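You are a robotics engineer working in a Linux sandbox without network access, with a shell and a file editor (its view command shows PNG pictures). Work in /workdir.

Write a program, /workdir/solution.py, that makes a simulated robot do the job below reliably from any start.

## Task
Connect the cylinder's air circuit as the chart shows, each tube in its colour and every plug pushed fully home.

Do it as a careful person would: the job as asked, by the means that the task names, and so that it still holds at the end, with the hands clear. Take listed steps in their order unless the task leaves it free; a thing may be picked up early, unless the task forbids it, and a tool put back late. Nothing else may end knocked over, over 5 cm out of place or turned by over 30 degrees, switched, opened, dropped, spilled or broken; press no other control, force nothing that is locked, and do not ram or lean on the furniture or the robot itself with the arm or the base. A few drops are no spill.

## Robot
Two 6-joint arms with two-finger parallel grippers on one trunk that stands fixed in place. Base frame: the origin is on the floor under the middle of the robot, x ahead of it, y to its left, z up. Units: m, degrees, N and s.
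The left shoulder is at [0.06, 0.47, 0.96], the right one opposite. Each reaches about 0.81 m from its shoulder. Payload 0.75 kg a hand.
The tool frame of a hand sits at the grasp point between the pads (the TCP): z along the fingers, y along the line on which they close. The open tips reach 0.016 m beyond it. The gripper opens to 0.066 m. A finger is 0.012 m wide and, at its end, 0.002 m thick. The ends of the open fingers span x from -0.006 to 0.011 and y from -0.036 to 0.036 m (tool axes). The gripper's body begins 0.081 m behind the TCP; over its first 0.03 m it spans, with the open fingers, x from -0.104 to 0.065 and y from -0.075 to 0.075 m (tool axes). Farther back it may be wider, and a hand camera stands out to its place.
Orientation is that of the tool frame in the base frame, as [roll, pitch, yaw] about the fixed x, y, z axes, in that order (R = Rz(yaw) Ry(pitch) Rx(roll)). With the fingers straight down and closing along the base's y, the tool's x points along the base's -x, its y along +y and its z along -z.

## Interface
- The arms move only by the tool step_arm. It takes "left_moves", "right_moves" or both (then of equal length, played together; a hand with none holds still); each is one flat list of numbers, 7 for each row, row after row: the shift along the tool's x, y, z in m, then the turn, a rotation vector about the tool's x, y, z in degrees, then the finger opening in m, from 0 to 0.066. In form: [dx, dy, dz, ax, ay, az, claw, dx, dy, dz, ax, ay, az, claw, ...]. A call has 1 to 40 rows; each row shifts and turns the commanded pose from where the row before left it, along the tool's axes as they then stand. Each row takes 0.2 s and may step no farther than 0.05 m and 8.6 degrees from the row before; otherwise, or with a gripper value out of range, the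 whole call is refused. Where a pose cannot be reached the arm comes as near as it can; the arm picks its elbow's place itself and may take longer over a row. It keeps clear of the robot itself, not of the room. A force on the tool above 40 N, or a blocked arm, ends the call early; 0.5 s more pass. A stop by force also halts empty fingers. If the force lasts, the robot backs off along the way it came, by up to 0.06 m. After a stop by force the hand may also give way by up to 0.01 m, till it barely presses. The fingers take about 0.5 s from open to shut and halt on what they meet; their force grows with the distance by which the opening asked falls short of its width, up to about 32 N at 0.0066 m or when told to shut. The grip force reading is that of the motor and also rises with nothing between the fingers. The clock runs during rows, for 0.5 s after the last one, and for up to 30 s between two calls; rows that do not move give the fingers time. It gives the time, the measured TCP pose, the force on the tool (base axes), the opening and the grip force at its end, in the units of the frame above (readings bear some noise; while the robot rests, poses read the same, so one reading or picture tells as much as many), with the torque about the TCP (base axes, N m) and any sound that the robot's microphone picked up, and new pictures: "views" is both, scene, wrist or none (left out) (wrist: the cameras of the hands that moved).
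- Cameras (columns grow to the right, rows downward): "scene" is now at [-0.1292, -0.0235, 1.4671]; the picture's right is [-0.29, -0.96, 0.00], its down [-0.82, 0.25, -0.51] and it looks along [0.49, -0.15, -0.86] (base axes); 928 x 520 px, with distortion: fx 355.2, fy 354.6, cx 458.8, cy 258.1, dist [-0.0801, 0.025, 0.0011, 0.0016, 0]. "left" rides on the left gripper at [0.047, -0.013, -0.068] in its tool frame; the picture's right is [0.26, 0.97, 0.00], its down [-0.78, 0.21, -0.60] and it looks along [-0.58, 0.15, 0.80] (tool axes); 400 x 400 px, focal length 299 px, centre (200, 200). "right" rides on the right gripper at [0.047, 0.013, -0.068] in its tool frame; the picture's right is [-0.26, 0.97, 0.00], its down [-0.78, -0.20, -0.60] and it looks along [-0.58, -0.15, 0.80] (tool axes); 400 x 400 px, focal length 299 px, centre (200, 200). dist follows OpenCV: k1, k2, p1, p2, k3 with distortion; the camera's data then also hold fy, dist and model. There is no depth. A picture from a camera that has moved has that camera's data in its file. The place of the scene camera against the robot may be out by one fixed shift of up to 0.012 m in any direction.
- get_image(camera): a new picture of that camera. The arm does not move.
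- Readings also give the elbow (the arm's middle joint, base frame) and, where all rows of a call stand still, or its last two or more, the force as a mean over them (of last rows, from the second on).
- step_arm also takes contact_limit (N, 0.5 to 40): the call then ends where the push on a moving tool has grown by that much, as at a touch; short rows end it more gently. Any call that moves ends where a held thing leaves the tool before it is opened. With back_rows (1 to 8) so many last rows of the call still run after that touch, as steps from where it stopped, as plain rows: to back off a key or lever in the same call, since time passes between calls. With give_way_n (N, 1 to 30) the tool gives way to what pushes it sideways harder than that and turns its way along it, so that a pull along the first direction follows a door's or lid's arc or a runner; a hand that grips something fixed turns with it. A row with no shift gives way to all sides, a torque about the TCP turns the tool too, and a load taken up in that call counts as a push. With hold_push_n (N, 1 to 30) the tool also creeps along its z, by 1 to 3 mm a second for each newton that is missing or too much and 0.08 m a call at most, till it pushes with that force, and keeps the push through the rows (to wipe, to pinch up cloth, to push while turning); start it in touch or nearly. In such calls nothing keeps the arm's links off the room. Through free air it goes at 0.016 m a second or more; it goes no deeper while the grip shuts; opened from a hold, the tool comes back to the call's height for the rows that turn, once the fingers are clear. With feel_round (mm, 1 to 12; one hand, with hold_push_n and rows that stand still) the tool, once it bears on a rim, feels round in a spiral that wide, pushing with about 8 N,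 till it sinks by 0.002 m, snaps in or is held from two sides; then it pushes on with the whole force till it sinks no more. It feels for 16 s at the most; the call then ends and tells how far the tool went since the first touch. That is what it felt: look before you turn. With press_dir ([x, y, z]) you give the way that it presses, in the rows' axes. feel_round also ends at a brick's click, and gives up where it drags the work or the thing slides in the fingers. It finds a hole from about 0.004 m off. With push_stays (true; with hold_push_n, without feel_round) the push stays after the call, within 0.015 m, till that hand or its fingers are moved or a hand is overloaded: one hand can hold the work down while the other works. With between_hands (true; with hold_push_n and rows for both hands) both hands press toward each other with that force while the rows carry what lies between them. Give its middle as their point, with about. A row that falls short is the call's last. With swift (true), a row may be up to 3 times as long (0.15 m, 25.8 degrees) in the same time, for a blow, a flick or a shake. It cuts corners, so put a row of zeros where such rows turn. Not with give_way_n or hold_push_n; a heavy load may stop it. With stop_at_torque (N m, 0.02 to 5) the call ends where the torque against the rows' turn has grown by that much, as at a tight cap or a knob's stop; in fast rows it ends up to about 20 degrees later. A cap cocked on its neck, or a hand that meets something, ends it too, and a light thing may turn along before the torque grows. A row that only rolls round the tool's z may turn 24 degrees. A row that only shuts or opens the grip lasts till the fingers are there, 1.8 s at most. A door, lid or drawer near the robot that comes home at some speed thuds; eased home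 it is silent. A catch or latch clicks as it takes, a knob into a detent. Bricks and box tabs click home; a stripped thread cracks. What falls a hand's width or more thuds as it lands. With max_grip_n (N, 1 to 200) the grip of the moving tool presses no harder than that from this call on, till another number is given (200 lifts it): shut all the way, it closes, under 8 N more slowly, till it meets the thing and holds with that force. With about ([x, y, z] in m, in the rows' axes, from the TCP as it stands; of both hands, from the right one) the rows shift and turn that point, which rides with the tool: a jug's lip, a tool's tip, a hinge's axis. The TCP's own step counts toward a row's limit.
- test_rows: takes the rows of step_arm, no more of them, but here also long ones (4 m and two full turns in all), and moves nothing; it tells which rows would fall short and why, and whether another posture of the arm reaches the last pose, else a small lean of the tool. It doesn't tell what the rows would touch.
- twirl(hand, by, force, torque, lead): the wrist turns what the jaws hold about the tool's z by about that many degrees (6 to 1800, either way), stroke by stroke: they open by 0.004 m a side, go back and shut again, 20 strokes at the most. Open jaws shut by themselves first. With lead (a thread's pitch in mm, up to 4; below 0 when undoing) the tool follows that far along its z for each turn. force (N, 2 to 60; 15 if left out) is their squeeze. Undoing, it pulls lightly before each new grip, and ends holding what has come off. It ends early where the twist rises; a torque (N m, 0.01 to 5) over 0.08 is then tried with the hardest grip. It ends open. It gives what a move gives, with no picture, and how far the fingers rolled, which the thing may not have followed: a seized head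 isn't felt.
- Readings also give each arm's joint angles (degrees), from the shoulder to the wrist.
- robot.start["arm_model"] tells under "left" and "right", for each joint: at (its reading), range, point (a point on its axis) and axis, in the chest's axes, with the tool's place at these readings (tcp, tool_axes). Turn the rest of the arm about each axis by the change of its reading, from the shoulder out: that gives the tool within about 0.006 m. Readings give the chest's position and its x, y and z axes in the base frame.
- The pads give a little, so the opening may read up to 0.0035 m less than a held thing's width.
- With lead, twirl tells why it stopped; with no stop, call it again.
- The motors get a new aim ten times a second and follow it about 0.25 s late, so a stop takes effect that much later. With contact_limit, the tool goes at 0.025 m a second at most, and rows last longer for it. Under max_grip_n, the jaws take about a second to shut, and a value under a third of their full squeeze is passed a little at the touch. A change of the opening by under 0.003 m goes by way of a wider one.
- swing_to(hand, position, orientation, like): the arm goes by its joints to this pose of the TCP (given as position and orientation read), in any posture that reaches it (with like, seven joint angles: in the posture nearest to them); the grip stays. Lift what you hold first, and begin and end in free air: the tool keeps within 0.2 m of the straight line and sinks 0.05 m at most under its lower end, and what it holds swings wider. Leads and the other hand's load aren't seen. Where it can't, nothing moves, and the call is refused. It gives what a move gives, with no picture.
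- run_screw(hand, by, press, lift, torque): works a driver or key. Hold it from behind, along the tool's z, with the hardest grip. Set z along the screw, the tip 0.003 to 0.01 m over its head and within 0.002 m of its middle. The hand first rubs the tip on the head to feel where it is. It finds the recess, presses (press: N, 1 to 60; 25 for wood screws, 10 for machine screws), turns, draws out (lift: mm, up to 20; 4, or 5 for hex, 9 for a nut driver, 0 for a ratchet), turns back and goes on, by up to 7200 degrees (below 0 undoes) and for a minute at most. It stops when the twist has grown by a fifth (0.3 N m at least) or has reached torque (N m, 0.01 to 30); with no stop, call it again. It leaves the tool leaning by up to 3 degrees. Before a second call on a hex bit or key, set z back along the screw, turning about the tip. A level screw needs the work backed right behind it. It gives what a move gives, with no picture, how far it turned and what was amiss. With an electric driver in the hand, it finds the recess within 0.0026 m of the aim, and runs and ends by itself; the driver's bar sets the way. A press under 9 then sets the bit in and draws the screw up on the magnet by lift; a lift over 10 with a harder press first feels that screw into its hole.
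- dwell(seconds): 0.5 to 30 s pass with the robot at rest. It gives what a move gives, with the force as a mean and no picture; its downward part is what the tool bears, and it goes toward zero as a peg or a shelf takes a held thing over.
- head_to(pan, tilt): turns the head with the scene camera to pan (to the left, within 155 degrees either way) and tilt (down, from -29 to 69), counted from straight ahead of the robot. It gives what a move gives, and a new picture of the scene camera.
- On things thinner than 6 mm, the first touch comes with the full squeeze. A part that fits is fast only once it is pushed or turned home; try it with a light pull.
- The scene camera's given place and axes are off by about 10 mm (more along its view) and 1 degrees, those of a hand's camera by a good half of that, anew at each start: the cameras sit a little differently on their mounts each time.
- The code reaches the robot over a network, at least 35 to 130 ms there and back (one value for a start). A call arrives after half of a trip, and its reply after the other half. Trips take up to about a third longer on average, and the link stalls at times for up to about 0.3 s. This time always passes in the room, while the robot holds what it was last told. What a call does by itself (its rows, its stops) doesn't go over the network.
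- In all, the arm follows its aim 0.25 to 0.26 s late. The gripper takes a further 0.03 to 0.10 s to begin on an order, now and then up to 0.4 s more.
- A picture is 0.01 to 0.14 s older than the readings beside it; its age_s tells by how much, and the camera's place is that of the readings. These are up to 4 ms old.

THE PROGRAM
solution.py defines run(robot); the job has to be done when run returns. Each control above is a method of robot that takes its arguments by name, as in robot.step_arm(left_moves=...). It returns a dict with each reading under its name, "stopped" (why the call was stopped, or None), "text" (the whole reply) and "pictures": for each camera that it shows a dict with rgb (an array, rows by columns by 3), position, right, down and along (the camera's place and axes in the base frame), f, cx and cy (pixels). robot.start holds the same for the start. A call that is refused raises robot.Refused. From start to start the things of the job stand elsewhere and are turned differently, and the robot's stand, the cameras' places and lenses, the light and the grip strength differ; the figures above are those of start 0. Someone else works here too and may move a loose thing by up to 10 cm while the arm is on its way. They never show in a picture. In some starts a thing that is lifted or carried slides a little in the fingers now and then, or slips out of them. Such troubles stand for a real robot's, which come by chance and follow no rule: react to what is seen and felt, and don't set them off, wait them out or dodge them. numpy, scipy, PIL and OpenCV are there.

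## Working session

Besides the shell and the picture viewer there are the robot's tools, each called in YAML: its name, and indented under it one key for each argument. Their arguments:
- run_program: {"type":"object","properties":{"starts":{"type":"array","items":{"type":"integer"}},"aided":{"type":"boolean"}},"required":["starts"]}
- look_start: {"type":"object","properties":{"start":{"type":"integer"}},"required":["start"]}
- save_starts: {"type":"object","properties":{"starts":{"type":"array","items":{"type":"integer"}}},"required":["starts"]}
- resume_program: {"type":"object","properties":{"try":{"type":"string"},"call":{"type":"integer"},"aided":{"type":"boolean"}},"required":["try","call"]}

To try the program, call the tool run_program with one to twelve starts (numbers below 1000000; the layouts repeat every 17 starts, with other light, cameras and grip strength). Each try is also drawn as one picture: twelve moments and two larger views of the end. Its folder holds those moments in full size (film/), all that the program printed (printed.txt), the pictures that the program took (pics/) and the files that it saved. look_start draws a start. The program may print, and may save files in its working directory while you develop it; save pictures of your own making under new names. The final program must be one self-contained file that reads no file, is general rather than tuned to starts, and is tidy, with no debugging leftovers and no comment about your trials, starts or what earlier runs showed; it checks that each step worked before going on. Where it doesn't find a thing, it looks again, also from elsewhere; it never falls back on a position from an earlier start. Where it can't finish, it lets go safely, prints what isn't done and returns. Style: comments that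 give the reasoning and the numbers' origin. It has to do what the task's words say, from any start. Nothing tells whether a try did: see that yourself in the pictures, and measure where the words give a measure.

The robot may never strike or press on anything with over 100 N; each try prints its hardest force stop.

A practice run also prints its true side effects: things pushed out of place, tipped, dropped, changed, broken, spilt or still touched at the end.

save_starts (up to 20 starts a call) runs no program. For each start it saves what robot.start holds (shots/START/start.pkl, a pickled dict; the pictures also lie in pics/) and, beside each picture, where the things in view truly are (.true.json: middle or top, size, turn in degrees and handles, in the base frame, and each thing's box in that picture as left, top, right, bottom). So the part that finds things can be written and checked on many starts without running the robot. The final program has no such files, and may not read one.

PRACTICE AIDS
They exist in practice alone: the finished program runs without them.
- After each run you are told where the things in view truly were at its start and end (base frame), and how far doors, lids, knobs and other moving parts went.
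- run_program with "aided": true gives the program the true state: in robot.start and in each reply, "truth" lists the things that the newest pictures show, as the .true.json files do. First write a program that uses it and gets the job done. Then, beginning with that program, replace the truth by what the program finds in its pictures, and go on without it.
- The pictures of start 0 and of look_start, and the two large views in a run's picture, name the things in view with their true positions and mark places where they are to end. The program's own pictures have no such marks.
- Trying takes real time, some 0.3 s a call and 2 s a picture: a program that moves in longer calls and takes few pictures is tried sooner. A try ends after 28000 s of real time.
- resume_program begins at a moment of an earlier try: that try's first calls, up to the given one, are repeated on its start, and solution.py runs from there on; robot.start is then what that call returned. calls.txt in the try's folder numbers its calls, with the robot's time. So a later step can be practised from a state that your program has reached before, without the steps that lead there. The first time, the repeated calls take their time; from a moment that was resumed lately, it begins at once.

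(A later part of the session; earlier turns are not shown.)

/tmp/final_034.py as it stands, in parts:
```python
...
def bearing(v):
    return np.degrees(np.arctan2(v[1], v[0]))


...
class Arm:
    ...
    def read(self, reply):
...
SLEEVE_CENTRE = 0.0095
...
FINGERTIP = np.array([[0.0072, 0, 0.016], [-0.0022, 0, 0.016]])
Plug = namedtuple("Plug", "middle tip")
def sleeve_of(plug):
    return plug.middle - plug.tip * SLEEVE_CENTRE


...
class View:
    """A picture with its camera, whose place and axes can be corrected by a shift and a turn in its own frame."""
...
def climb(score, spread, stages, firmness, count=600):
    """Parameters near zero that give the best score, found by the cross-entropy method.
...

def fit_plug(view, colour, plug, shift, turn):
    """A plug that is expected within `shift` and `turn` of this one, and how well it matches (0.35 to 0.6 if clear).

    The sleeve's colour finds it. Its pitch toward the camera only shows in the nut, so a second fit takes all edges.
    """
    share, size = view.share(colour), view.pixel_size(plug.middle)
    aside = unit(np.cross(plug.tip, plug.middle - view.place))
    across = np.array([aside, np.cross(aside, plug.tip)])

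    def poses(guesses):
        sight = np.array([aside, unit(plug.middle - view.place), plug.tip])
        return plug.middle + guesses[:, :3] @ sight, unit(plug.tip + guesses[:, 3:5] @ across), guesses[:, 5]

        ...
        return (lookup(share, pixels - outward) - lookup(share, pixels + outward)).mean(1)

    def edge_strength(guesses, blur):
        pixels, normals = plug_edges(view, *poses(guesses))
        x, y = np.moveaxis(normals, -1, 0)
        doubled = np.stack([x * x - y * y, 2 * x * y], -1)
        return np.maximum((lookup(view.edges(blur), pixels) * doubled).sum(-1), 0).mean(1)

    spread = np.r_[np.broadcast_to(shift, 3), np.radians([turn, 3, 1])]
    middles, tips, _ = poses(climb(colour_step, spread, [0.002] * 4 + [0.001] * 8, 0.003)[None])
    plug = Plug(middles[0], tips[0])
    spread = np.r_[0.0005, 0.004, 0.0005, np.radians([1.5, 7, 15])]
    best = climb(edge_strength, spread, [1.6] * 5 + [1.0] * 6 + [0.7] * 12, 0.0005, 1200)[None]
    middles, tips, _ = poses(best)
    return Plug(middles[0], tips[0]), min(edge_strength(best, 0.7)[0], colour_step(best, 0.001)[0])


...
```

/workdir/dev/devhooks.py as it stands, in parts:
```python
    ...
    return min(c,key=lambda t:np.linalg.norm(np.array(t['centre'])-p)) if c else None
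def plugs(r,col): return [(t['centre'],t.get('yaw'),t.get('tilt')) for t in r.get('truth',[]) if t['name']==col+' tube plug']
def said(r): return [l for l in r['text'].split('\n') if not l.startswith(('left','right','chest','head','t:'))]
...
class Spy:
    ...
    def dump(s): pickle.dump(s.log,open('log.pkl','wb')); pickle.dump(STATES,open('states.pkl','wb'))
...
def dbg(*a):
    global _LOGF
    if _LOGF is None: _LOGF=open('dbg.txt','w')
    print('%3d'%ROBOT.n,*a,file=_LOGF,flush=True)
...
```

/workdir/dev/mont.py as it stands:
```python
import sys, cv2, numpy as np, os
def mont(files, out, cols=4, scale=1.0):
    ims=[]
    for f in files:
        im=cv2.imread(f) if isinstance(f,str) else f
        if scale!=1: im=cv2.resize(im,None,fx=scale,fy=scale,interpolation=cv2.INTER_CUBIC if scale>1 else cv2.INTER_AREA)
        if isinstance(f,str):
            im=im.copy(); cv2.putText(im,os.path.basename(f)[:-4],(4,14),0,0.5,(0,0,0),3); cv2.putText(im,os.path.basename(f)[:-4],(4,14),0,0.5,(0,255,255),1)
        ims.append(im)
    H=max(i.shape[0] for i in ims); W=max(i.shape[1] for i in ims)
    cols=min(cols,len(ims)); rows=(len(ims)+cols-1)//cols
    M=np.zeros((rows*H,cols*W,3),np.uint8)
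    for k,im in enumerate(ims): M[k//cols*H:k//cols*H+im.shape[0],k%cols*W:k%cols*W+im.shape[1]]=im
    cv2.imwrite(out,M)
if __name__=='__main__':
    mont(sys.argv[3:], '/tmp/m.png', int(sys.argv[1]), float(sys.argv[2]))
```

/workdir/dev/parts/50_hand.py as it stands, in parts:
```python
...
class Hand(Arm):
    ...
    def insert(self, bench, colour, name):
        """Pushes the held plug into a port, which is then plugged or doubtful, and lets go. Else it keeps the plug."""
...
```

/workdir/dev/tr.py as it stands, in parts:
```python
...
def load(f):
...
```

```bash
cd /workdir; awk '$1>=385 && $1<=1100' runs/043_start140/dbg.txt | grep -v " shift \|option\| round \|chart\| scene \|near " | cut -c1-170 | head -150
```

```text
386   held 0.42 gap 0.0115 ahead 4.4 deep 3.9 y -0.2 slant 58 side 3
386   port M14 0.60 [1.4 2.5 3.5] tip [ -3.5 -29.1   1.5] tilt [-4.3 -4. ]
388   held 0.44 gap 0.0115 ahead 4.5 deep 3.4 y -0.4 slant 57 side 3
388   port M14 0.57 [-0.6  2.6  0.6] tip [ 2.3 -2.6  3.9] tilt [1.1 0.3]
393   settled [ 0.4 -0.4  2.6]
394   touch [ 1.6 -0.7 -0.8] [-2.1 -4.5  1.8]
395   felt [ 0.7  1.5 -8.2] [-1.9 -2.9  0.8] ): it sank and bears again, or i
396   bear 9 0 [-0.4 -0.7 -0.7] [ 2.4  2.8 11.3]
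397   bear 12 0 [ 0.2 -0.2 -2.1] [-7.8 -3.5 19. ]
398    heard: snap
398   bear 12 9 [ 0.6 -0.4 -6.4] [ 0.1 -1.6 15.2]
405 MOVE yellow plug in right P2 4.4 ('right', 64, False, -10, 0, 0, 0.026, 0.003) [ -32.  -286.3  -44.7] None
407   grasp ('right', 58, False, -10, 0, 0, 0.026, 0.003)
412   down [-0.3  0.4  0.8] [-2.1 -1.1  3.7]
415   held 0.50 gap 0.0117 ahead 1.9 deep 6.4 y -0.2 slant 60 side -0
417   held 0.40 gap 0.0117 ahead 2.9 deep 0.6 y -1.7 slant 68 side 1
417   port P2 0.67 [ 2.  -5.6 -2.2] tip [-16.  -28.5  19.3] tilt [-13.4 -10.9]
417   room -27.5 swing 24 REFUSED
419   held 0.43 gap 0.0117 ahead 1.9 deep 6.0 y -0.2 slant 60 side 0
419   port P2 0.62 [-3.2  0.5  1.1] tip [-38.1 -17.3  27.3] tilt [-2.6 -1.9]
421   held 0.45 gap 0.0117 ahead 2.0 deep 5.6 y -0.3 slant 61 side 1
421   port P2 0.53 [ 3.9  3.2 -2.2] tip [-27.9  -5.    7.6] tilt [-1.4 -1.4]
423   held 0.47 gap 0.0117 ahead 1.8 deep 6.1 y -0.2 slant 60 side 0
423   port P2 0.61 [-0.6  0.6  0.1] tip [1.8 1.5 6.6] tilt [0.3 0.6]
425   settled [0.3 0.2 4. ]
426   touch [ 0.5 -0.2 -1. ] [-2.  -4.4  5.5]
427   felt [  4.4   6.  -13. ] [ 0.2  0.7 10.4] 
428   bear 9 0 [ 0.6  0.3 -0.3] [-2.4 -1.   9.5]
429   bear 12 0 [ 0.7  0.  -0.3] [-2.3 -0.3 18.8]
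430   bear 12 9 [ 3.2  0.3 -0.8] [-5.5 -1.6 16.3]
431   bear 15 9 [ 4.2  0.7 -0.7] [-2.  -0.4 19.7]
432   bear 18 9 [ 4.9  0.8 -0.8] [-1.  -0.7 22.9]
433   pull 3 12.1 [ 3.   0.7 -2.5]
437   held 0.40 gap 0.0115 ahead 2.1 deep 2.0 y -1.2 slant 63 side 2
437   port P2 0.68 [ 2.7 -4.1 -0.3] tip [ -8.1 -29.1  14.6] tilt [-12.1  -8.6]
437   room -20.2 swing 17 REFUSED
439   held 0.41 gap 0.0115 ahead 2.2 deep 1.5 y -1.2 slant 63 side 3
439   port P2 0.61 [-1.9  0.2  0.8] tip [-33.7 -36.4  26.4] tilt [-11.1  -6.8]
439   room -17.1 swing 20 REFUSED
439   put down (array([ -48.6, -275.7]), -130) 0.0115
445    heard: thud
474   trace miss 1.1 end [  19.5 -218.1  -28.4] to true plug 0
474 MOVE yellow plug in right P2 0.0 ('right', 55, False, 0, 0, 0, 0.026, 0.003) [  62.6 -227.8  -44.7] None
476   grasp ('right', 55, False, 0, 0, 0, 0.026, 0.003)
482   down [-0.5 -1.9 -0.4] [-1.5 -2.3  1.7]
485   held 0.44 gap 0.0115 ahead 1.8 deep 5.4 y 0.3 slant 68 side 1
487   held 0.30 gap 0.0115 ahead 2.0 deep -4.4 y -1.6 slant 71 side 6
487   port P2 0.55 [ 0.8 -0.2 -0.5] tip [-10.4 -31.3  11.3] tilt [-19.3 -10.5]
487   room -36.7 swing 27 REFUSED
489   held 0.33 gap 0.0115 ahead 2.3 deep -6.2 y -3.1 slant 65 side 0
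489   port P2 0.59 [-3.2  1.   1.1] tip [-31.7 -17.5  25.5] tilt [-6.4 -5.9]
491   held 0.35 gap 0.0115 ahead 2.4 deep -5.7 y -2.7 slant 64 side 1
491   port P2 0.22 [-5.7  1.   2.1] tip [-18.   -4.1   1.6] tilt [-2.1 -0.7]
493   held 0.31 gap 0.0115 ahead 2.5 deep -6.7 y -3.1 slant 64 side 0
493   port P2 0.51 [-0.6  2.5  1.2] tip [ 3.  -1.3  6.6] tilt [ 1.3 -1.2]
498   settled [0.2 0.3 5.8]
499   touch [ 0.5  1.  -2.9] [-2.4 -5.2  1.6]
500   felt [  2.1  -0.1 -13.7] [-2.9 -3.6  7.3] 
501   bear 9 0 [ 0.5 -0.   0.1] [ 1.5  0.8 16.5]
502   bear 12 0 [ 1.4  0.2 -0.3] [-7.7 -3.  17.4]
503   bear 12 9 [ 3.7  0.8 -0.8] [-5.1 -1.6 17.5]
504   bear 15 9 [ 4.9  1.4 -1. ] [-6.9 -0.3 22.1]
505   bear 18 9 [ 5.3  2.1 -1. ] [-3.7 -0.8 22.2]
506   pull 3 13.3 [ 1.4  0.5 -2.6]
510   held 0.34 gap 0.0115 ahead -0.8 deep -4.1 y -2.9 slant 69 side -1
510   port P2 0.44 [ 2.8 -3.3 -3.6] tip [ -9.5 -35.1  27.6] tilt [-11.5 -11.4]
510   room -9.1 swing 27 
511    right hand out of reach, approached as far as the arm can: row 2 (row 2: the arm can't take that pose from this posture; short by 0.006 m and 5.0 degrees)
511   room -8.9 swing 29 
512    right hand out of reach, approached as far as the arm can: row 1 (row 1: the arm can't take that pose from this posture; short by 0.004 m and 7.0 degrees)
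512   room -8.8 swing 30 
513    right hand out of reach, approached as far as the arm can: row 1 (row 1: the arm can't take that pose from this posture; short by 0.004 m and 7.0 degrees)
513   room -8.8 swing 30 
515   held 0.26 gap 0.0115 ahead 0.8 deep 5.3 y 0.0 slant 77 side 0
515   held 0.26 gap 0.0115 ahead 0.8 deep 5.2 y 0.0 slant 77 side 0
515   room -33.3 swing 28 REFUSED
517   held 0.43 gap 0.0115 ahead 0.9 deep 5.3 y 0.1 slant 77 side 0
517   port P2 0.38 [0.7 2.1 0.9] tip [-49.3 -40.   36.5] tilt [-16.1 -14.4]
517   put down (array([ -48.6, -275.7]), -130) 0.0115
522 FEIGN M14
522 RECHECK M14 [Way(cost=0.0, hand='left', slant=55, flipped=False)]
537   held 0.43 gap 0.0117 ahead 2.4 deep 5.5 y 0.2 slant 61 side -1
537   PRESS M14
560   trace miss 0.9 end [  13.6 -170.5  -44.4] to true plug 0
560 MOVE yellow drag left P2 12.6 ('right', 90, False, 0, 0, 0, 0.02, 0.003) [ -11.7 -152.9   -3.1] None
565   stretch [-10.3 -14.4 -26.4] 0.41
578   down [ 1.4 -1.1  2.2] [-2.9 -1.3  2.3]
579   shut 0.0009
592   dragged 0.0009 [ 0.4  0.5 -3.5] [-0.2  0.9 -3.1]
607   dragged 0.0007 [0.5 0.1 1.2] [ 3.6  2.9 -1.1]
619   dragged 0.0009 [1.7 2.  4.5] [1.2 1.3 2. ]
625 MOVE yellow plug in right P2 3.4 ('right', 55, False, 0, 0, 0, 0.026, 0.003) [ -27.5 -185.   -44.7] None
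627   grasp ('right', 55, False, 0, 0, 0, 0.026, 0.003)
629 FEIGN M4
629 RECHECK M4 [Way(cost=0.0, hand='right', slant=55, flipped=False)]
642 MOVE yellow plug in right P2 8.0 ('right', 52, False, -20, 0, 0, 0.026, 0.003) [ -22.2 -147.1  -44.7] None
644   grasp None
644 FEIGN M2
644 RECHECK M2 [Way(cost=0.0, hand='right', slant=55, flipped=False)]
660   held 0.28 gap 0.0117 ahead 3.6 deep 2.3 y -1.1 slant 55 side 2
660   held 0.28 gap 0.0117 ahead 3.6 deep 2.3 y -1.1 slant 55 side 2
660   missed, gap 0.0117
685   trace miss 2.6 end [   3.  -173.9  -30.9] to true plug 0
685 MOVE yellow drag left P2 12.8 ('right', 90, False, 0, 0, 0, 0.02, 0.003) [ -14.5 -161.3  -12.5] None
690   stretch [ -8.9 -10.7 -18.3] 0.47
703   down [ 2.6 -0.5  0.9] [-4.1 -2.6  0.7]
704   shut 0.0009
716   dragged 0.0009 [-0.2 -0.4 -1.8] [-0.5  0.4 -2.8]
730   dragged 0.0009 [2.  0.  1.7] [ 4.5  4.  -0.7]
741   dragged 0.0009 [3.  2.2 3.4] [0.7 1.3 1.9]
773   trace miss 0.8 end [  23.8 -188.   -53.5] to true plug 0
773 MOVE yellow lay down right P2 10.0 ('right', 90, False, 0, 0, 0, 0.026, 0.003) [  13.5 -173.3  -44.7] None
775   grasp ('right', 90, False, 0, 0, 0, 0.026, 0.003)
779   down [-1.2 -0.2 -0.4] [-0.7 -1.2  1.5]
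782   held 0.39 gap 0.0117 ahead 3.5 deep 4.4 y 0.1 slant 87 side 2
782   put down (array([ -48.6, -275.7]), -100) 0.0117
787 FEIGN C
787 RECHECK C [Way(cost=0.0, hand='left', slant=55, flipped=False)]
803   held 0.31 gap 0.0140 ahead 3.4 deep 5.9 y -0.7 slant 64 side -1
803   PRESS C
840   trace miss 3.5 end [ -91.3 -205.5   35.5] to true plug 0
840 MOVE yellow drag left P2 16.7 ('right', 120, False, 0, 15, 0, 0.02, 0.003) [ -79.5 -199.8  -23.4] None
845   stretch [ 22.4 -11.7 -12.5] 0.45
858   down [0.9 1.3 3.5] [1.1 1.3 1.4]
859   shut 0.0023
872   dragged 0.0023 [ 1.2 -1.3 -0.4] [-0.4 -0.8 -3.2]
888   dragged 0.0023 [-0.2 -2.1  1.1] [ 4.8  3.3 -0.8]
900   dragged 0.0023 [ 2.1 -0.5  6.6] [0.7 0.4 2.1]
932   trace miss 1.2 end [ -26.1 -174.9    4.7] to true plug 0
932 MOVE yellow plug in right P2 1.3 ('right', 52, False, -10, 0, 0, 0.026, 0.003) [ -28.7 -187.3  -44.7] None
934   grasp ('right', 64, False, 10, 0, 0, 0.026, 0.003)
939   down [ 0.3  0.6 -0.7] [-0.3  0.7  0.6]
942   held 0.44 gap 0.0115 ahead 4.0 deep 7.0 y -0.2 slant 66 side 0
944   held 0.41 gap 0.0115 ahead 3.9 deep 7.7 y 0.1 slant 66 side 1
944   port P2 0.69 [ 2.3 -1.3 -0.8] tip [-19.4 -33.6  20.2] tilt [-13.9 -11.9]
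944   room -12.8 swing 12 REFUSED
946   held 0.45 gap 0.0115 ahead 4.0 deep 7.2 y 0.0 slant 67 side 1
946   port P2 0.59 [-1.8  0.1  1.2] tip [-39.1 -15.1  28.2] tilt [-11.7  -8.9]
946   room -19.8 swing 22 REFUSED
948   held 0.42 gap 0.0115 ahead 3.9 deep 7.6 y 0.1 slant 66 side 1
948   port P2 0.69 [ 1.2 -0.5 -1.4] tip [ -9.4 -36.6  14.1] tilt [-13.2 -11.4]
948   room -4.3 swing 4 
950   held 0.43 gap 0.0115 ahead 4.4 deep 5.2 y -0.4 slant 69 side 2
950   port P2 0.68 [-2.1  1.4 -0.6] tip [  7.9 -28.9   7.5] tilt [-10.1  -9.5]
950   room -20.0 swing 19 REFUSED
952   held 0.42 gap 0.0115 ahead 4.4 deep 5.3 y -0.4 slant 68 side 2
952   port P2 0.62 [ 1.  -1.4 -1.5] tip [-37.6 -30.4  32.8] tilt [-14.2  -9.9]
952   room -24.9 swing 25 REFUSED
952   put down (array([ -48.6, -275.7]), -85) 0.0115
957 FEIGN R
```

```bash
cd /workdir/runs/043_start140; python3 - <<'E'
import cv2,sys,glob
sys.path.insert(0,'/workdir/dev')
from mont import mont
ims=[]
for n in [417,419,423,437,487,489,493,510]:
    f=glob.glob('d%03d_port*.jpg'%n)[0]
    im=cv2.imread(f)[0:240,60:300].copy(); im=cv2.resize(im,None,fx=1.6,fy=1.6,interpolation=cv2.INTER_CUBIC); cv2.putText(im,str(n),(4,374),0,0.6,(0,255,255),2); ims.append(im)
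mont(ims,'/tmp/m2.png',4,1)
E
cd /workdir; ls -la runs/*/states.pkl | awk '$5>100000{print $9,$5}' | tr '\n' ' '; cat dev/ins.py | head -40
```

```text
runs/027_start108/states.pkl 19256007 runs/027_start114/states.pkl 18314430 runs/027_start120/states.pkl 15176837 runs/027_start122/states.pkl 12625078 runs/027_start123/states.pkl 12072066 runs/027_start125/states.pkl 13083776 runs/027_start127/states.pkl 11578008 runs/027_start129/states.pkl 19468535 runs/028_start108/states.pkl 19174599 runs/028_start114/states.pkl 17654473 runs/028_start120/states.pkl 15216285 runs/028_start122/states.pkl 17111857 runs/028_start123/states.pkl 15403694 runs/028_start125/states.pkl 13593315 runs/028_start127/states.pkl 11573481 runs/028_start129/states.pkl 12340864 runs/028_start132/states.pkl 13927825 runs/028_start133/states.pkl 16593269 runs/029_start108/states.pkl 20094272 runs/029_start114/states.pkl 13703124 runs/029_start120/states.pkl 13726929 runs/029_start122/states.pkl 19597708 runs/029_start127/states.pkl 9617682 runs/029_start129/states.pkl 10404067 runs/029_start132/states.pkl 14316276 runs/029_start133/states.pkl 15913420 runs/030_start108/states.pkl 17485196 runs/030_start114/states.pkl 10964334 runs/030_start129/states.pkl 7440979 runs/031_start114/states.pkl 15685206 runs/031_start120/states.pkl 21032698 runs/031_start129/states.pkl 8622681 runs/031_start132/states.pkl 16886559 runs/032_start114/states.pkl 11793505 runs/032_start120/states.pkl 23646993 runs/032_start129/states.pkl 11141296 runs/032_start132/states.pkl 17210892 runs/033_start114/states.pkl 12881746 runs/033_start116/states.pkl 11639200 runs/033_start125/states.pkl 12356965 runs/033_start132/states.pkl 12830082 import sys,glob,pickle,numpy as np
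from scipy.spatial.transform import Rotation as R
rows=[]
for d in sorted(sum((glob.glob('/workdir/runs/%s_start*'%a) for a in sys.argv[1:] if a[0]!='-'),[])):
    L={n:(name,kw,r) for n,name,kw,r in pickle.load(open(d+'/log.pkl','rb'))}
    cur=None; ports=[]; sl=0
    for l in open(d+'/dbg.txt'):
        w=l.replace('[',' ').replace(']',' ').split()
        if len(w)<2: continue
        if w[1]=='held': sl=float(w[w.index('slant')+1]); ahead=float(w[w.index('ahead')+1]); deep=float(w[w.index('deep')+1])
        if w[1]=='port': ports.append((w[2],float(w[3]),[float(x) for x in w[4:7]])); cur=None
        if w[1] in('MOVE','RECHECK'): cur=None
        if w[1]=='touch':
            name,kw,r=L[int(w[0])]; h='left' if 'left_moves' in kw else 'right'
            z=R.from_euler('xyz',r[h+'_orientation'],degrees=True).as_matrix()[:,2]; a=z[:2]/np.linalg.norm(z[:2]); M=np.array([a,[-a[1],a[0]]])
            cur=dict(run=d.split('/')[-1],n=int(w[0]),h=h,port=ports[-1][0],m=[p[1] for p in ports[-3:]],corr=[M@p[2][:2] for p in ports[-3:]],sl=sl,ahead=ahead,deep=deep,q=r[h+'_joint angles'],touch=np.r_[M@[float(w[2]),float(w[3])],float(w[4])],felt=None,snap=False,M=M,F=0,t=r['t']); rows.append(cur)
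        if cur and w[1]=='felt': cur['felt']=np.r_[cur['M']@[float(w[2]),float(w[3])],float(w[4])]; cur['dt']=L[int(w[0])][2]['t']-cur['t']; cur['say']=(L[int(w[0])][2]['stopped'] or '')
        if cur and w[1]=='bear': cur['F']=float(w[2])
        if cur and w[1]=='heard:' and 'snap' in l: cur['snap']=True
if __name__=='__main__':
    np.set_printoptions(precision=1,suppress=True)
    print(len(rows),'attempts',sum(r['snap'] for r in rows),'snapped; direct',sum(r['felt'] is None for r in rows),sum(r['felt'] is None and r['snap'] for r in rows))
    for h in('left','right'):
        f=np.array([r['felt']-r['touch']*[1,1,0] for r in rows if r['snap'] and r['felt'] is not None and r['h']==h]); print(h,len(f),'felt-touch mean',f.mean(0),'sd',f.std(0))
        t=np.array([r['touch'] for r in rows if r['snap'] and r['h']==h]); print('  touch',t.mean(0),t.std(0))
    print('forces',np.unique([r['F'] for r in rows if r['snap']],return_counts=True))
    for r in rows:
        if not r['snap'] or '-a' in sys.argv: print(r['run'][4:],r['n'],r['h'][0],r['port'],r['m'],'sl%.0f a%.0f d%.0f'%(r['sl'],r['ahead'],r['deep']),'q5 %.0f'%r['q'][5],r['touch'],r['felt'],'%.0fs'%r.get('dt',0),'SNAP'*r['snap'])
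```

View /tmp/m2.png

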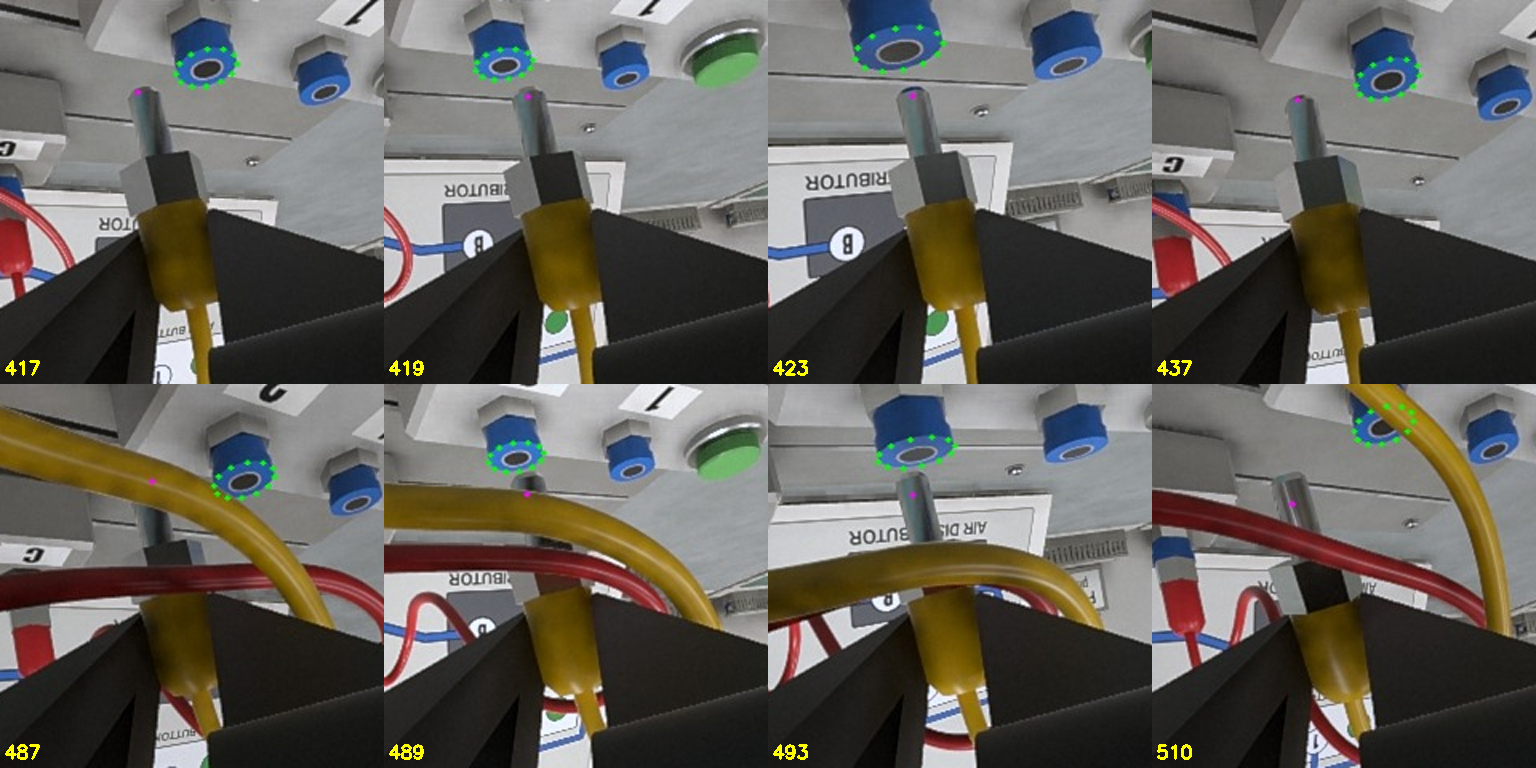

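```bash
cd /workdir; cat > /tmp/jump.py <<'E'
import sys,glob,re,numpy as np
out=[]
for d in sorted(sum((glob.glob('runs/%s_start*'%a) for a in sys.argv[1:]),[])):
    H=[];cur=None; ys=[]
    for l in open(d+'/dbg.txt'):
        if 'MOVE' in l or 'RECHECK' in l: H=[];cur=None; first=True; hand=l.split()[-1]
        if m:=re.search(r'held ([\d.]+) gap ([\d.]+) ahead (\S+) deep (\S+) y (\S+) slant (\S+) side (\S+)',l):
            H.append([float(x) for x in m.groups()]); cur=None
        if ' touch ' in l and len(H)>=4:
            cur=dict(run=d[5:],n=l.split()[0],H=np.array(H),snap=False,first=first); out.append(cur); first=False
        if cur and 'heard: snap' in l: cur['snap']=True
print(len(out))
F=[o for o in out if o['first']]
dd=np.array([o['H'][-1,3]-o['H'][-4,3] for o in F]); ds=np.array([o['H'][-1,5]-o['H'][-4,5] for o in F]); s=np.array([o['snap'] for o in F])
y=np.array([o['H'][-1,4] for o in F]); sl=np.array([o['H'][-1,5] for o in F]); mt=np.array([o['H'][-1,0] for o in F]); dp=np.array([o['H'][-1,3] for o in F])
def tab(nm,v,bins): print(nm,[(a,int(((v>=a)&(v<b)).sum()),float(round(s[(v>=a)&(v<b)].mean(),2))) for a,b in zip(bins,bins[1:]) if ((v>=a)&(v<b)).any()])
print(len(F),s.mean())
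tab('ddeep',dd,[-20,-4,-2,-1,0,1,2,4,20]); tab('dslant',ds,[-30,-6,-3,-1,2,4,7,30]); tab('y',y,[-9,-1.5,-1,-.5,0,.5,1,9]); tab('slant',sl,[0,50,55,60,64,68,99]); tab('match',mt,[0,.35,.4,.45,.5,1]); tab('deep',dp,[-20,0,2,3,4,5,6,7,8,20])
g=np.array([o['H'][-4] for o in F]); print('at grip',g.mean(0).round(2),g.std(0).round(2), np.corrcoef(g[:,3],g[:,4])[0,1])
E
python3 /tmp/jump.py 024 026 027 028 029 030 031 032 033 043
```

```text
873
725 0.8524137931034482
ddeep [(-20, 19, 0.63), (-4, 33, 0.73), (-2, 92, 0.82), (-1, 396, 0.89), (0, 144, 0.85), (1, 16, 0.75), (2, 15, 0.93), (4, 10, 0.5)]
dslant [(-30, 7, 0.29), (-6, 34, 0.82), (-3, 96, 0.89), (-1, 403, 0.88), (2, 119, 0.82), (4, 49, 0.84), (7, 17, 0.59)]
y [(-9, 8, 0.25), (-1.5, 13, 0.85), (-1, 25, 0.8), (-0.5, 243, 0.86), (0, 366, 0.9), (0.5, 54, 0.81), (1, 15, 0.33)]
slant [(0, 5, 0.6), (50, 102, 0.92), (55, 407, 0.89), (60, 149, 0.79), (64, 46, 0.72), (68, 16, 0.62)]
match [(0, 9, 0.33), (0.35, 38, 0.58), (0.4, 175, 0.81), (0.45, 288, 0.91), (0.5, 215, 0.88)]
deep [(-20, 33, 0.58), (0, 34, 0.79), (2, 61, 0.77), (3, 133, 0.89), (4, 191, 0.87), (5, 169, 0.91), (6, 66, 0.82), (7, 18, 0.83), (8, 20, 0.9)]
at grip [ 5.000e-01  1.000e-02  3.220e+00  4.720e+00 -1.000e-02  5.754e+01
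 -1.000e-02] [0.05 0.   1.7  2.21 0.46 3.72 1.39] 0.06428284296113522
```

```bash
cd /workdir; nproc; cat > /tmp/heldset.py <<'E'
import sys,glob,re,pickle,numpy as np,cv2,importlib.util,os
from multiprocessing import Pool
cv2.setNumThreads(1)
src=open('/tmp/final_034.py').read()
src=src.replace('def fit_plug(view, colour, plug, shift, turn):','def fit_plug(view, colour, plug, shift, turn, fixed=np.zeros(3), K=0):')
src=src.replace('''    spread = np.r_[np.broadcast_to(shift, 3), np.radians([turn, 3, 1])]
    middles, tips, _ = poses(climb(colour_step, spread,''','''    s0 = sleeve_of(plug)
    def pen(f):
        def g(guesses, st):
            m, t, _ = poses(guesses)
            return f(guesses, st) - K * ((m - t * SLEEVE_CENTRE - s0) @ fixed / 0.0005) ** 2
        return g
    spread = np.r_[np.broadcast_to(shift, 3), np.radians([turn, 3, 1])]
    middles, tips, _ = poses(climb(pen(colour_step), spread,''').replace('best = climb(edge_strength, spread','best = climb(pen(edge_strength), spread')
S=type(sys)('S'); exec(src,S.__dict__)
def from_text(a,d,y,sl,sd):
    s=np.radians(sd); t=np.array([np.sin(np.radians(sl)),0,np.cos(np.radians(sl))])*np.sqrt(1-s*s); t[1]=s
    b=np.array([-abs(t[2])*np.sign(t[0])*np.sign(t[2]),0,abs(t[0])])
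    m=np.linalg.solve(np.array([t,b,[0,1,0]]),[a/1000+(S.FINGERTIP@t).max(),(S.FINGERTIP@b).max()-d/1000,y/1000]); return S.Plug(m,t)
KS=[0,0.002,0.006,0.02]
def job(d):
    st={s['n']:s for s in pickle.load(open(d+'/states.pkl','rb')) if s['tag']=='port'}
    out=[]; H=None; seq=0; touched=False
    for l in open(d+'/dbg.txt'):
        if 'MOVE' in l or 'RECHECK' in l: H=None; touched=False
        if ' touch ' in l: touched=True
        m=re.search(r'^ *(\d+) +held ([\d.]+) gap ([\d.]+) ahead (\S+) deep (\S+) y (\S+) slant (\S+) side (\S+)',l)
        if not m: continue
        n=int(m[1])
        if n not in st:
            if float(m[2])>0.3 and not touched: H=[from_text(*map(float,m.groups()[3:]))]*len(KS); seq=n
            continue
        s=st.pop(n)
        if H is None: continue
        p=dict(s['pic']); p['rgb']=cv2.imdecode(p.pop('png'),1); v=S.View(p); tilt=s['tilt']
        v.place=s['place']+tilt.T@(v.place+v.axes@s['shift']-s['place']); v.axes=tilt.T@v.axes; axes=tilt.T@s['axes']
        T=[t for t in s['truth'] if t['name']==s['colour']+' tube plug' and t['centre'][2]>0.79]
        if not T: continue
        t=min(T,key=lambda t:np.linalg.norm(t['centre']-s['place']))
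        row=dict(run=d[5:],n=n,seq=seq,name=s['name'],hand=s['hand'],port=s['port'],pm=s['match'],true=np.array(t['centre']),tilt=t['tilt'],az=S.bearing(axes[:,2]),touched=touched,fits=[])
        for i,K in enumerate(KS):
            e=S.Plug(s['place']+axes@H[i].middle,axes@H[i].tip)
            for sh,tu in((0.002,4),(0.006,10)):
                pl,ma=S.fit_plug(v,s['colour'],e,sh,tu,axes[:,1],K)
                if ma>0.3: H[i]=S.Plug((pl.middle-s['place'])@axes,pl.tip@axes); break
            row['fits'].append((s['place']+axes@H[i].middle,axes@H[i].tip,ma,H[i].middle,H[i].tip))
        out.append(row)
    return out
if __name__=='__main__':
    D=[os.path.dirname(f) for f in sorted(glob.glob('runs/0[23]*/states.pkl')) if os.path.getsize(f)>1e5]
    with Pool(int(sys.argv[1])) as P: R=sum(P.map(job,D[:int(sys.argv[2])],1),[])
    pickle.dump(R,open('/tmp/heldres.pkl','wb')); print(len(R))
E
export OMP_NUM_THREADS=1 OPENBLAS_NUM_THREADS=1; time python3 /tmp/heldset.py $(nproc) 2
```

```text
2
101
real	4m54.742s
user	4m34.904s
sys	0m19.471s
```

```bash
cd /workdir; cat > /tmp/heldev.py <<'E'
import pickle,numpy as np,re,sys
R=pickle.load(open('/tmp/heldres.pkl','rb'))
REL=dict(M14=(0,0),M1=(-26,-64),M4=(26,-42),M2=(26,-88),C=(140,69),R=(140,-51),P2=(50,102),P1=(50,144),B=(-35,114),A=(-35,164))
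import glob
P={}
def origin(run):
    if run not in P:
        L=pickle.load(open('runs/'+run+'/log.pkl','rb')); T=[r['truth'] for n,name,kw,r in L if kw.get('camera')=='scene' and r.get('truth')][-1]
        o=np.array(re.search(r'bench \[(.*?)\]',open('runs/'+run+'/dbg.txt').read())[1].split(),float)
        C=[np.array(t['centre']) for t in T if 'plug' in t['name'] and abs(t['centre'][2]-0.799)<0.0025 and t.get('tilt',0)<5]
        E=[c[:2]-np.array(v)/1000 for c in C for v in REL.values() if np.linalg.norm(c[:2]-np.array(v)/1000-o[:2])<0.015]
        P[run]=np.r_[np.median(E,0),0.791]
    return P[run]
rows=[]
for r in R:
    tp=origin(r['run'])+np.r_[np.array(REL[r['name']])/1000,0]; a=np.radians(r['az']); ah=np.array([np.cos(a),np.sin(a),0])
    if r['pm']<0.45: continue
    e=[((f[0]-r['port'])-(r['true']-tp))@ah*1000 for f in r['fits']]
    ti=[np.degrees(np.arccos(-f[1][2]))-r['tilt'] for f in r['fits']]
    rows.append((r,e,ti))
E=np.array([x[1] for x in rows]); T=np.array([x[2] for x in rows])
for run in set(x[0]['run'] for x in rows):
  for h in('left','right'):
    k=[i for i,x in enumerate(rows) if x[0]['run']==run and x[0]['hand']==h]
    if len(k)>5: E[k]-=np.median(E[k])
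np.set_printoptions(precision=2,suppress=True)
print(len(E),'depth rms',np.sqrt((E**2).mean(0)),'>3',(abs(E)>3).sum(0),'>5',(abs(E)>5).sum(0),'tilt rms',np.sqrt((T**2).mean(0)),'>5',(abs(T)>5).sum(0))
for (r,e,ti),e2 in zip(rows,E):
    if np.ptp(e)>2.5 or np.ptp(ti)>5: print(r['run'],r['n'],r['touched'],e2.round(1),np.round(ti),[round(float(f[2]),2) for f in r['fits']],[round(float(f[3][1])*1000,1) for f in r['fits']])
E
python3 /tmp/heldev.py
```

```text
44 depth rms [2.19 2.11 2.45 3.16] >3 [10  7  8  8] >5 [1 1 3 3] tilt rms [nan nan nan nan] >5 [0 0 1 1]
027_start108 117 False [-0.5 -0.3  2.7  0.3] [nan nan  1. -2.] [0.45, 0.45, 0.42, 0.44] [-0.4, -0.4, -1.2, -0.6]
027_start108 174 False [4.7 4.9 5.2 5.7] [2. 2. 2. 9.] [0.46, 0.46, 0.46, 0.41] [-0.2, -0.1, -0.0, 0.2]
027_start108 274 False [ 3.4 -1.4 -1.4 -1.2] [-0. nan nan nan] [0.46, 0.46, 0.46, 0.46] [-1.5, -0.6, -0.6, -0.6]
027_start108 526 False [ 1.8  2.4  7.7 15.7] [3. 4. 6. 3.] [0.43, 0.42, 0.4, 0.31] [-0.4, -0.1, 1.4, 3.0]
027_start108 556 False [ 3.4 -1.5 -1.5 -1.5] [ 0. -3. -3. -3.] [0.38, 0.38, 0.38, 0.38] [-1.4, -0.3, -0.3, -0.3]
027_start108 591 False [0.8 1.4 3.  3.6] [-2. nan -2. -1.] [0.47, 0.47, 0.46, 0.46] [-0.6, -0.7, -1.1, -1.2]/tmp/heldev.py:19: RuntimeWarning: invalid value encountered in arccos
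  ti=[np.degrees(np.arccos(-f[1][2]))-r['tilt'] for f in r['fits']]
```

```bash
cd /workdir; python3 - <<'E'
s=open('/tmp/heldset.py').read()
s=s.replace("KS=[0,0.002,0.006,0.02]","KS=[0.0015]")
s=s.replace("    out=[]; H=None;","""    ys={}; q=None
    for l in open(d+'/dbg.txt'):
        if 'MOVE' in l or 'RECHECK' in l: q=None
        if m:=re.search(r'^ *(\\d+) +held ([\\d.]+) gap ([\\d.]+) ahead (\\S+) deep (\\S+) y (\\S+) slant',l):
            if int(m[1]) not in st and (q is None or len(ys[q])==1): q=int(m[1]); ys[q]=[]
            if q: ys[q].append(float(m[6]))
    keep={q for q,y in ys.items() if len(y)>3 and (np.abs(np.diff(y[:7])).max()>0.65 or q%17==0)}
    out=[]; H=None;""")
s=s.replace("        if H is None: continue","        if H is None or seq not in keep or sum(r['seq']==seq for r in out)>=6: continue")
s=s.replace("touched=touched,fits=[])","touched=touched,fits=[(s['place']+axes@s['held'][0],axes@s['held'][1],float(m[2]),*s['held'])])")
open('/tmp/heldset2.py','w').write(s)
e=open('/tmp/heldev.py').read().replace("np.arccos(-f[1][2])","np.arccos(min(1,-f[1][2]))").replace("if len(k)>5: E[k]-=np.median(E[k])","pass")
open('/tmp/heldev.py','w').write(e)
E
export OMP_NUM_THREADS=1 OPENBLAS_NUM_THREADS=1; time timeout 560 python3 /tmp/heldset2.py 2 99; python3 /tmp/heldev.py
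```

```text
275
112 depth rms [5.29 4.15] >3 [63 55] >5 [37 28] tilt rms [3.21 3.25] >5 [13 13]
027_start108 274 False [7.3 2.6] [-0. -5.] [0.46, 0.46] [-1.5, -0.6]
027_start108 556 False [7.4 2.5] [ 0. -3.] [0.38, 0.38] [-1.4, -0.3]
027_start129 202 False [ 3.4 -1.6] [6. 1.] [0.38, 0.43] [-1.8, 0.0]
028_start108 509 False [10.4  6.3] [4. 0.] [0.3, 0.31] [2.0, 1.0]
028_start114 403 False [6.1 3.1] [ 3. -0.] [0.37, 0.39] [0.9, 0.3]
028_start133 565 False [4.7 1.9] [-1. -1.] [0.41, 0.44] [-1.4, -0.5]
028_start133 567 False [12.6  3.8] [-5. -4.] [0.39, 0.37] [-3.0, -0.7]
028_start133 569 False [9.1 2.8] [-3. -4.] [0.43, 0.44] [-2.2, -0.7]
028_start133 602 False [13.1  2.3] [-2. -3.] [0.42, 0.46] [-3.2, -0.4]
028_start133 618 True [17.1  3.1] [-1.  7.] [0.48, 0.43] [-3.8, -0.3]
028_start133 755 False [ 9.4 -0.8] [1. 0.] [0.37, 0.44] [-3.1, -0.3]
029_start108 2022 False [8.2 1.2] [ 2. -2.] [0.36, 0.36] [-2.1, -0.3]
029_start127 983 False [14.   9.9] [-7. -5.] [0.27, 0.36] [1.3, 0.8]
029_start133 1063 False [6.5 1.2] [ 1. -2.] [0.37, 0.39] [-1.9, -0.5]
032_start129 136 False [4.2 7.7] [-4. -6.] [0.35, 0.31] [-0.3, -1.3]
real	1m52.077s
user	3m29.386s
sys	0m10.098s
```

```bash
cd /workdir/dev; ls; wc -l parts/*; cat build.sh edit.py
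```

```text
ba0.py
ba1.py
base0.py
build.sh
devhooks.py
edit.py
exp
final_034.py
ins.py
lib.py
mont.py
names.py
parts
parts_024
parts_026
parts_028
parts_029
parts_031
parts_033
parts_034
plot.py
portset.py
pushes.py
seq.py
sets.py
tails.py
tr.py
trace0.py
truth.py
    77 parts/10_geometry.py
   284 parts/20_arm.py
   138 parts/30_bench.py
   261 parts/35_plan.py
   474 parts/40_vision.py
   512 parts/50_hand.py
   352 parts/60_job.py
  2098 total
#!/bin/bash
# build.sh dev [experiment.py] | build.sh
cd /workdir/dev
if [ -n "$1" ]; then cat parts/*.py devhooks.py $2 > ../solution.py; else cat parts/*.py | grep -v '#D$' > ../solution.py; fi
python3 -m py_compile ../solution.py
def sub(f,a,b):
    f='/workdir/dev/parts/'+f; s=open(f).read(); assert s.count(a)==1,(f,a,s.count(a)); open(f,'w').write(s.replace(a,b))
def between(f,a,b,new):
    f='/workdir/dev/parts/'+f; s=open(f).read(); i=s.index(a); j=len(s) if b is None else s.index(b,i); open(f,'w').write(s[:i]+new+s[j:])
```

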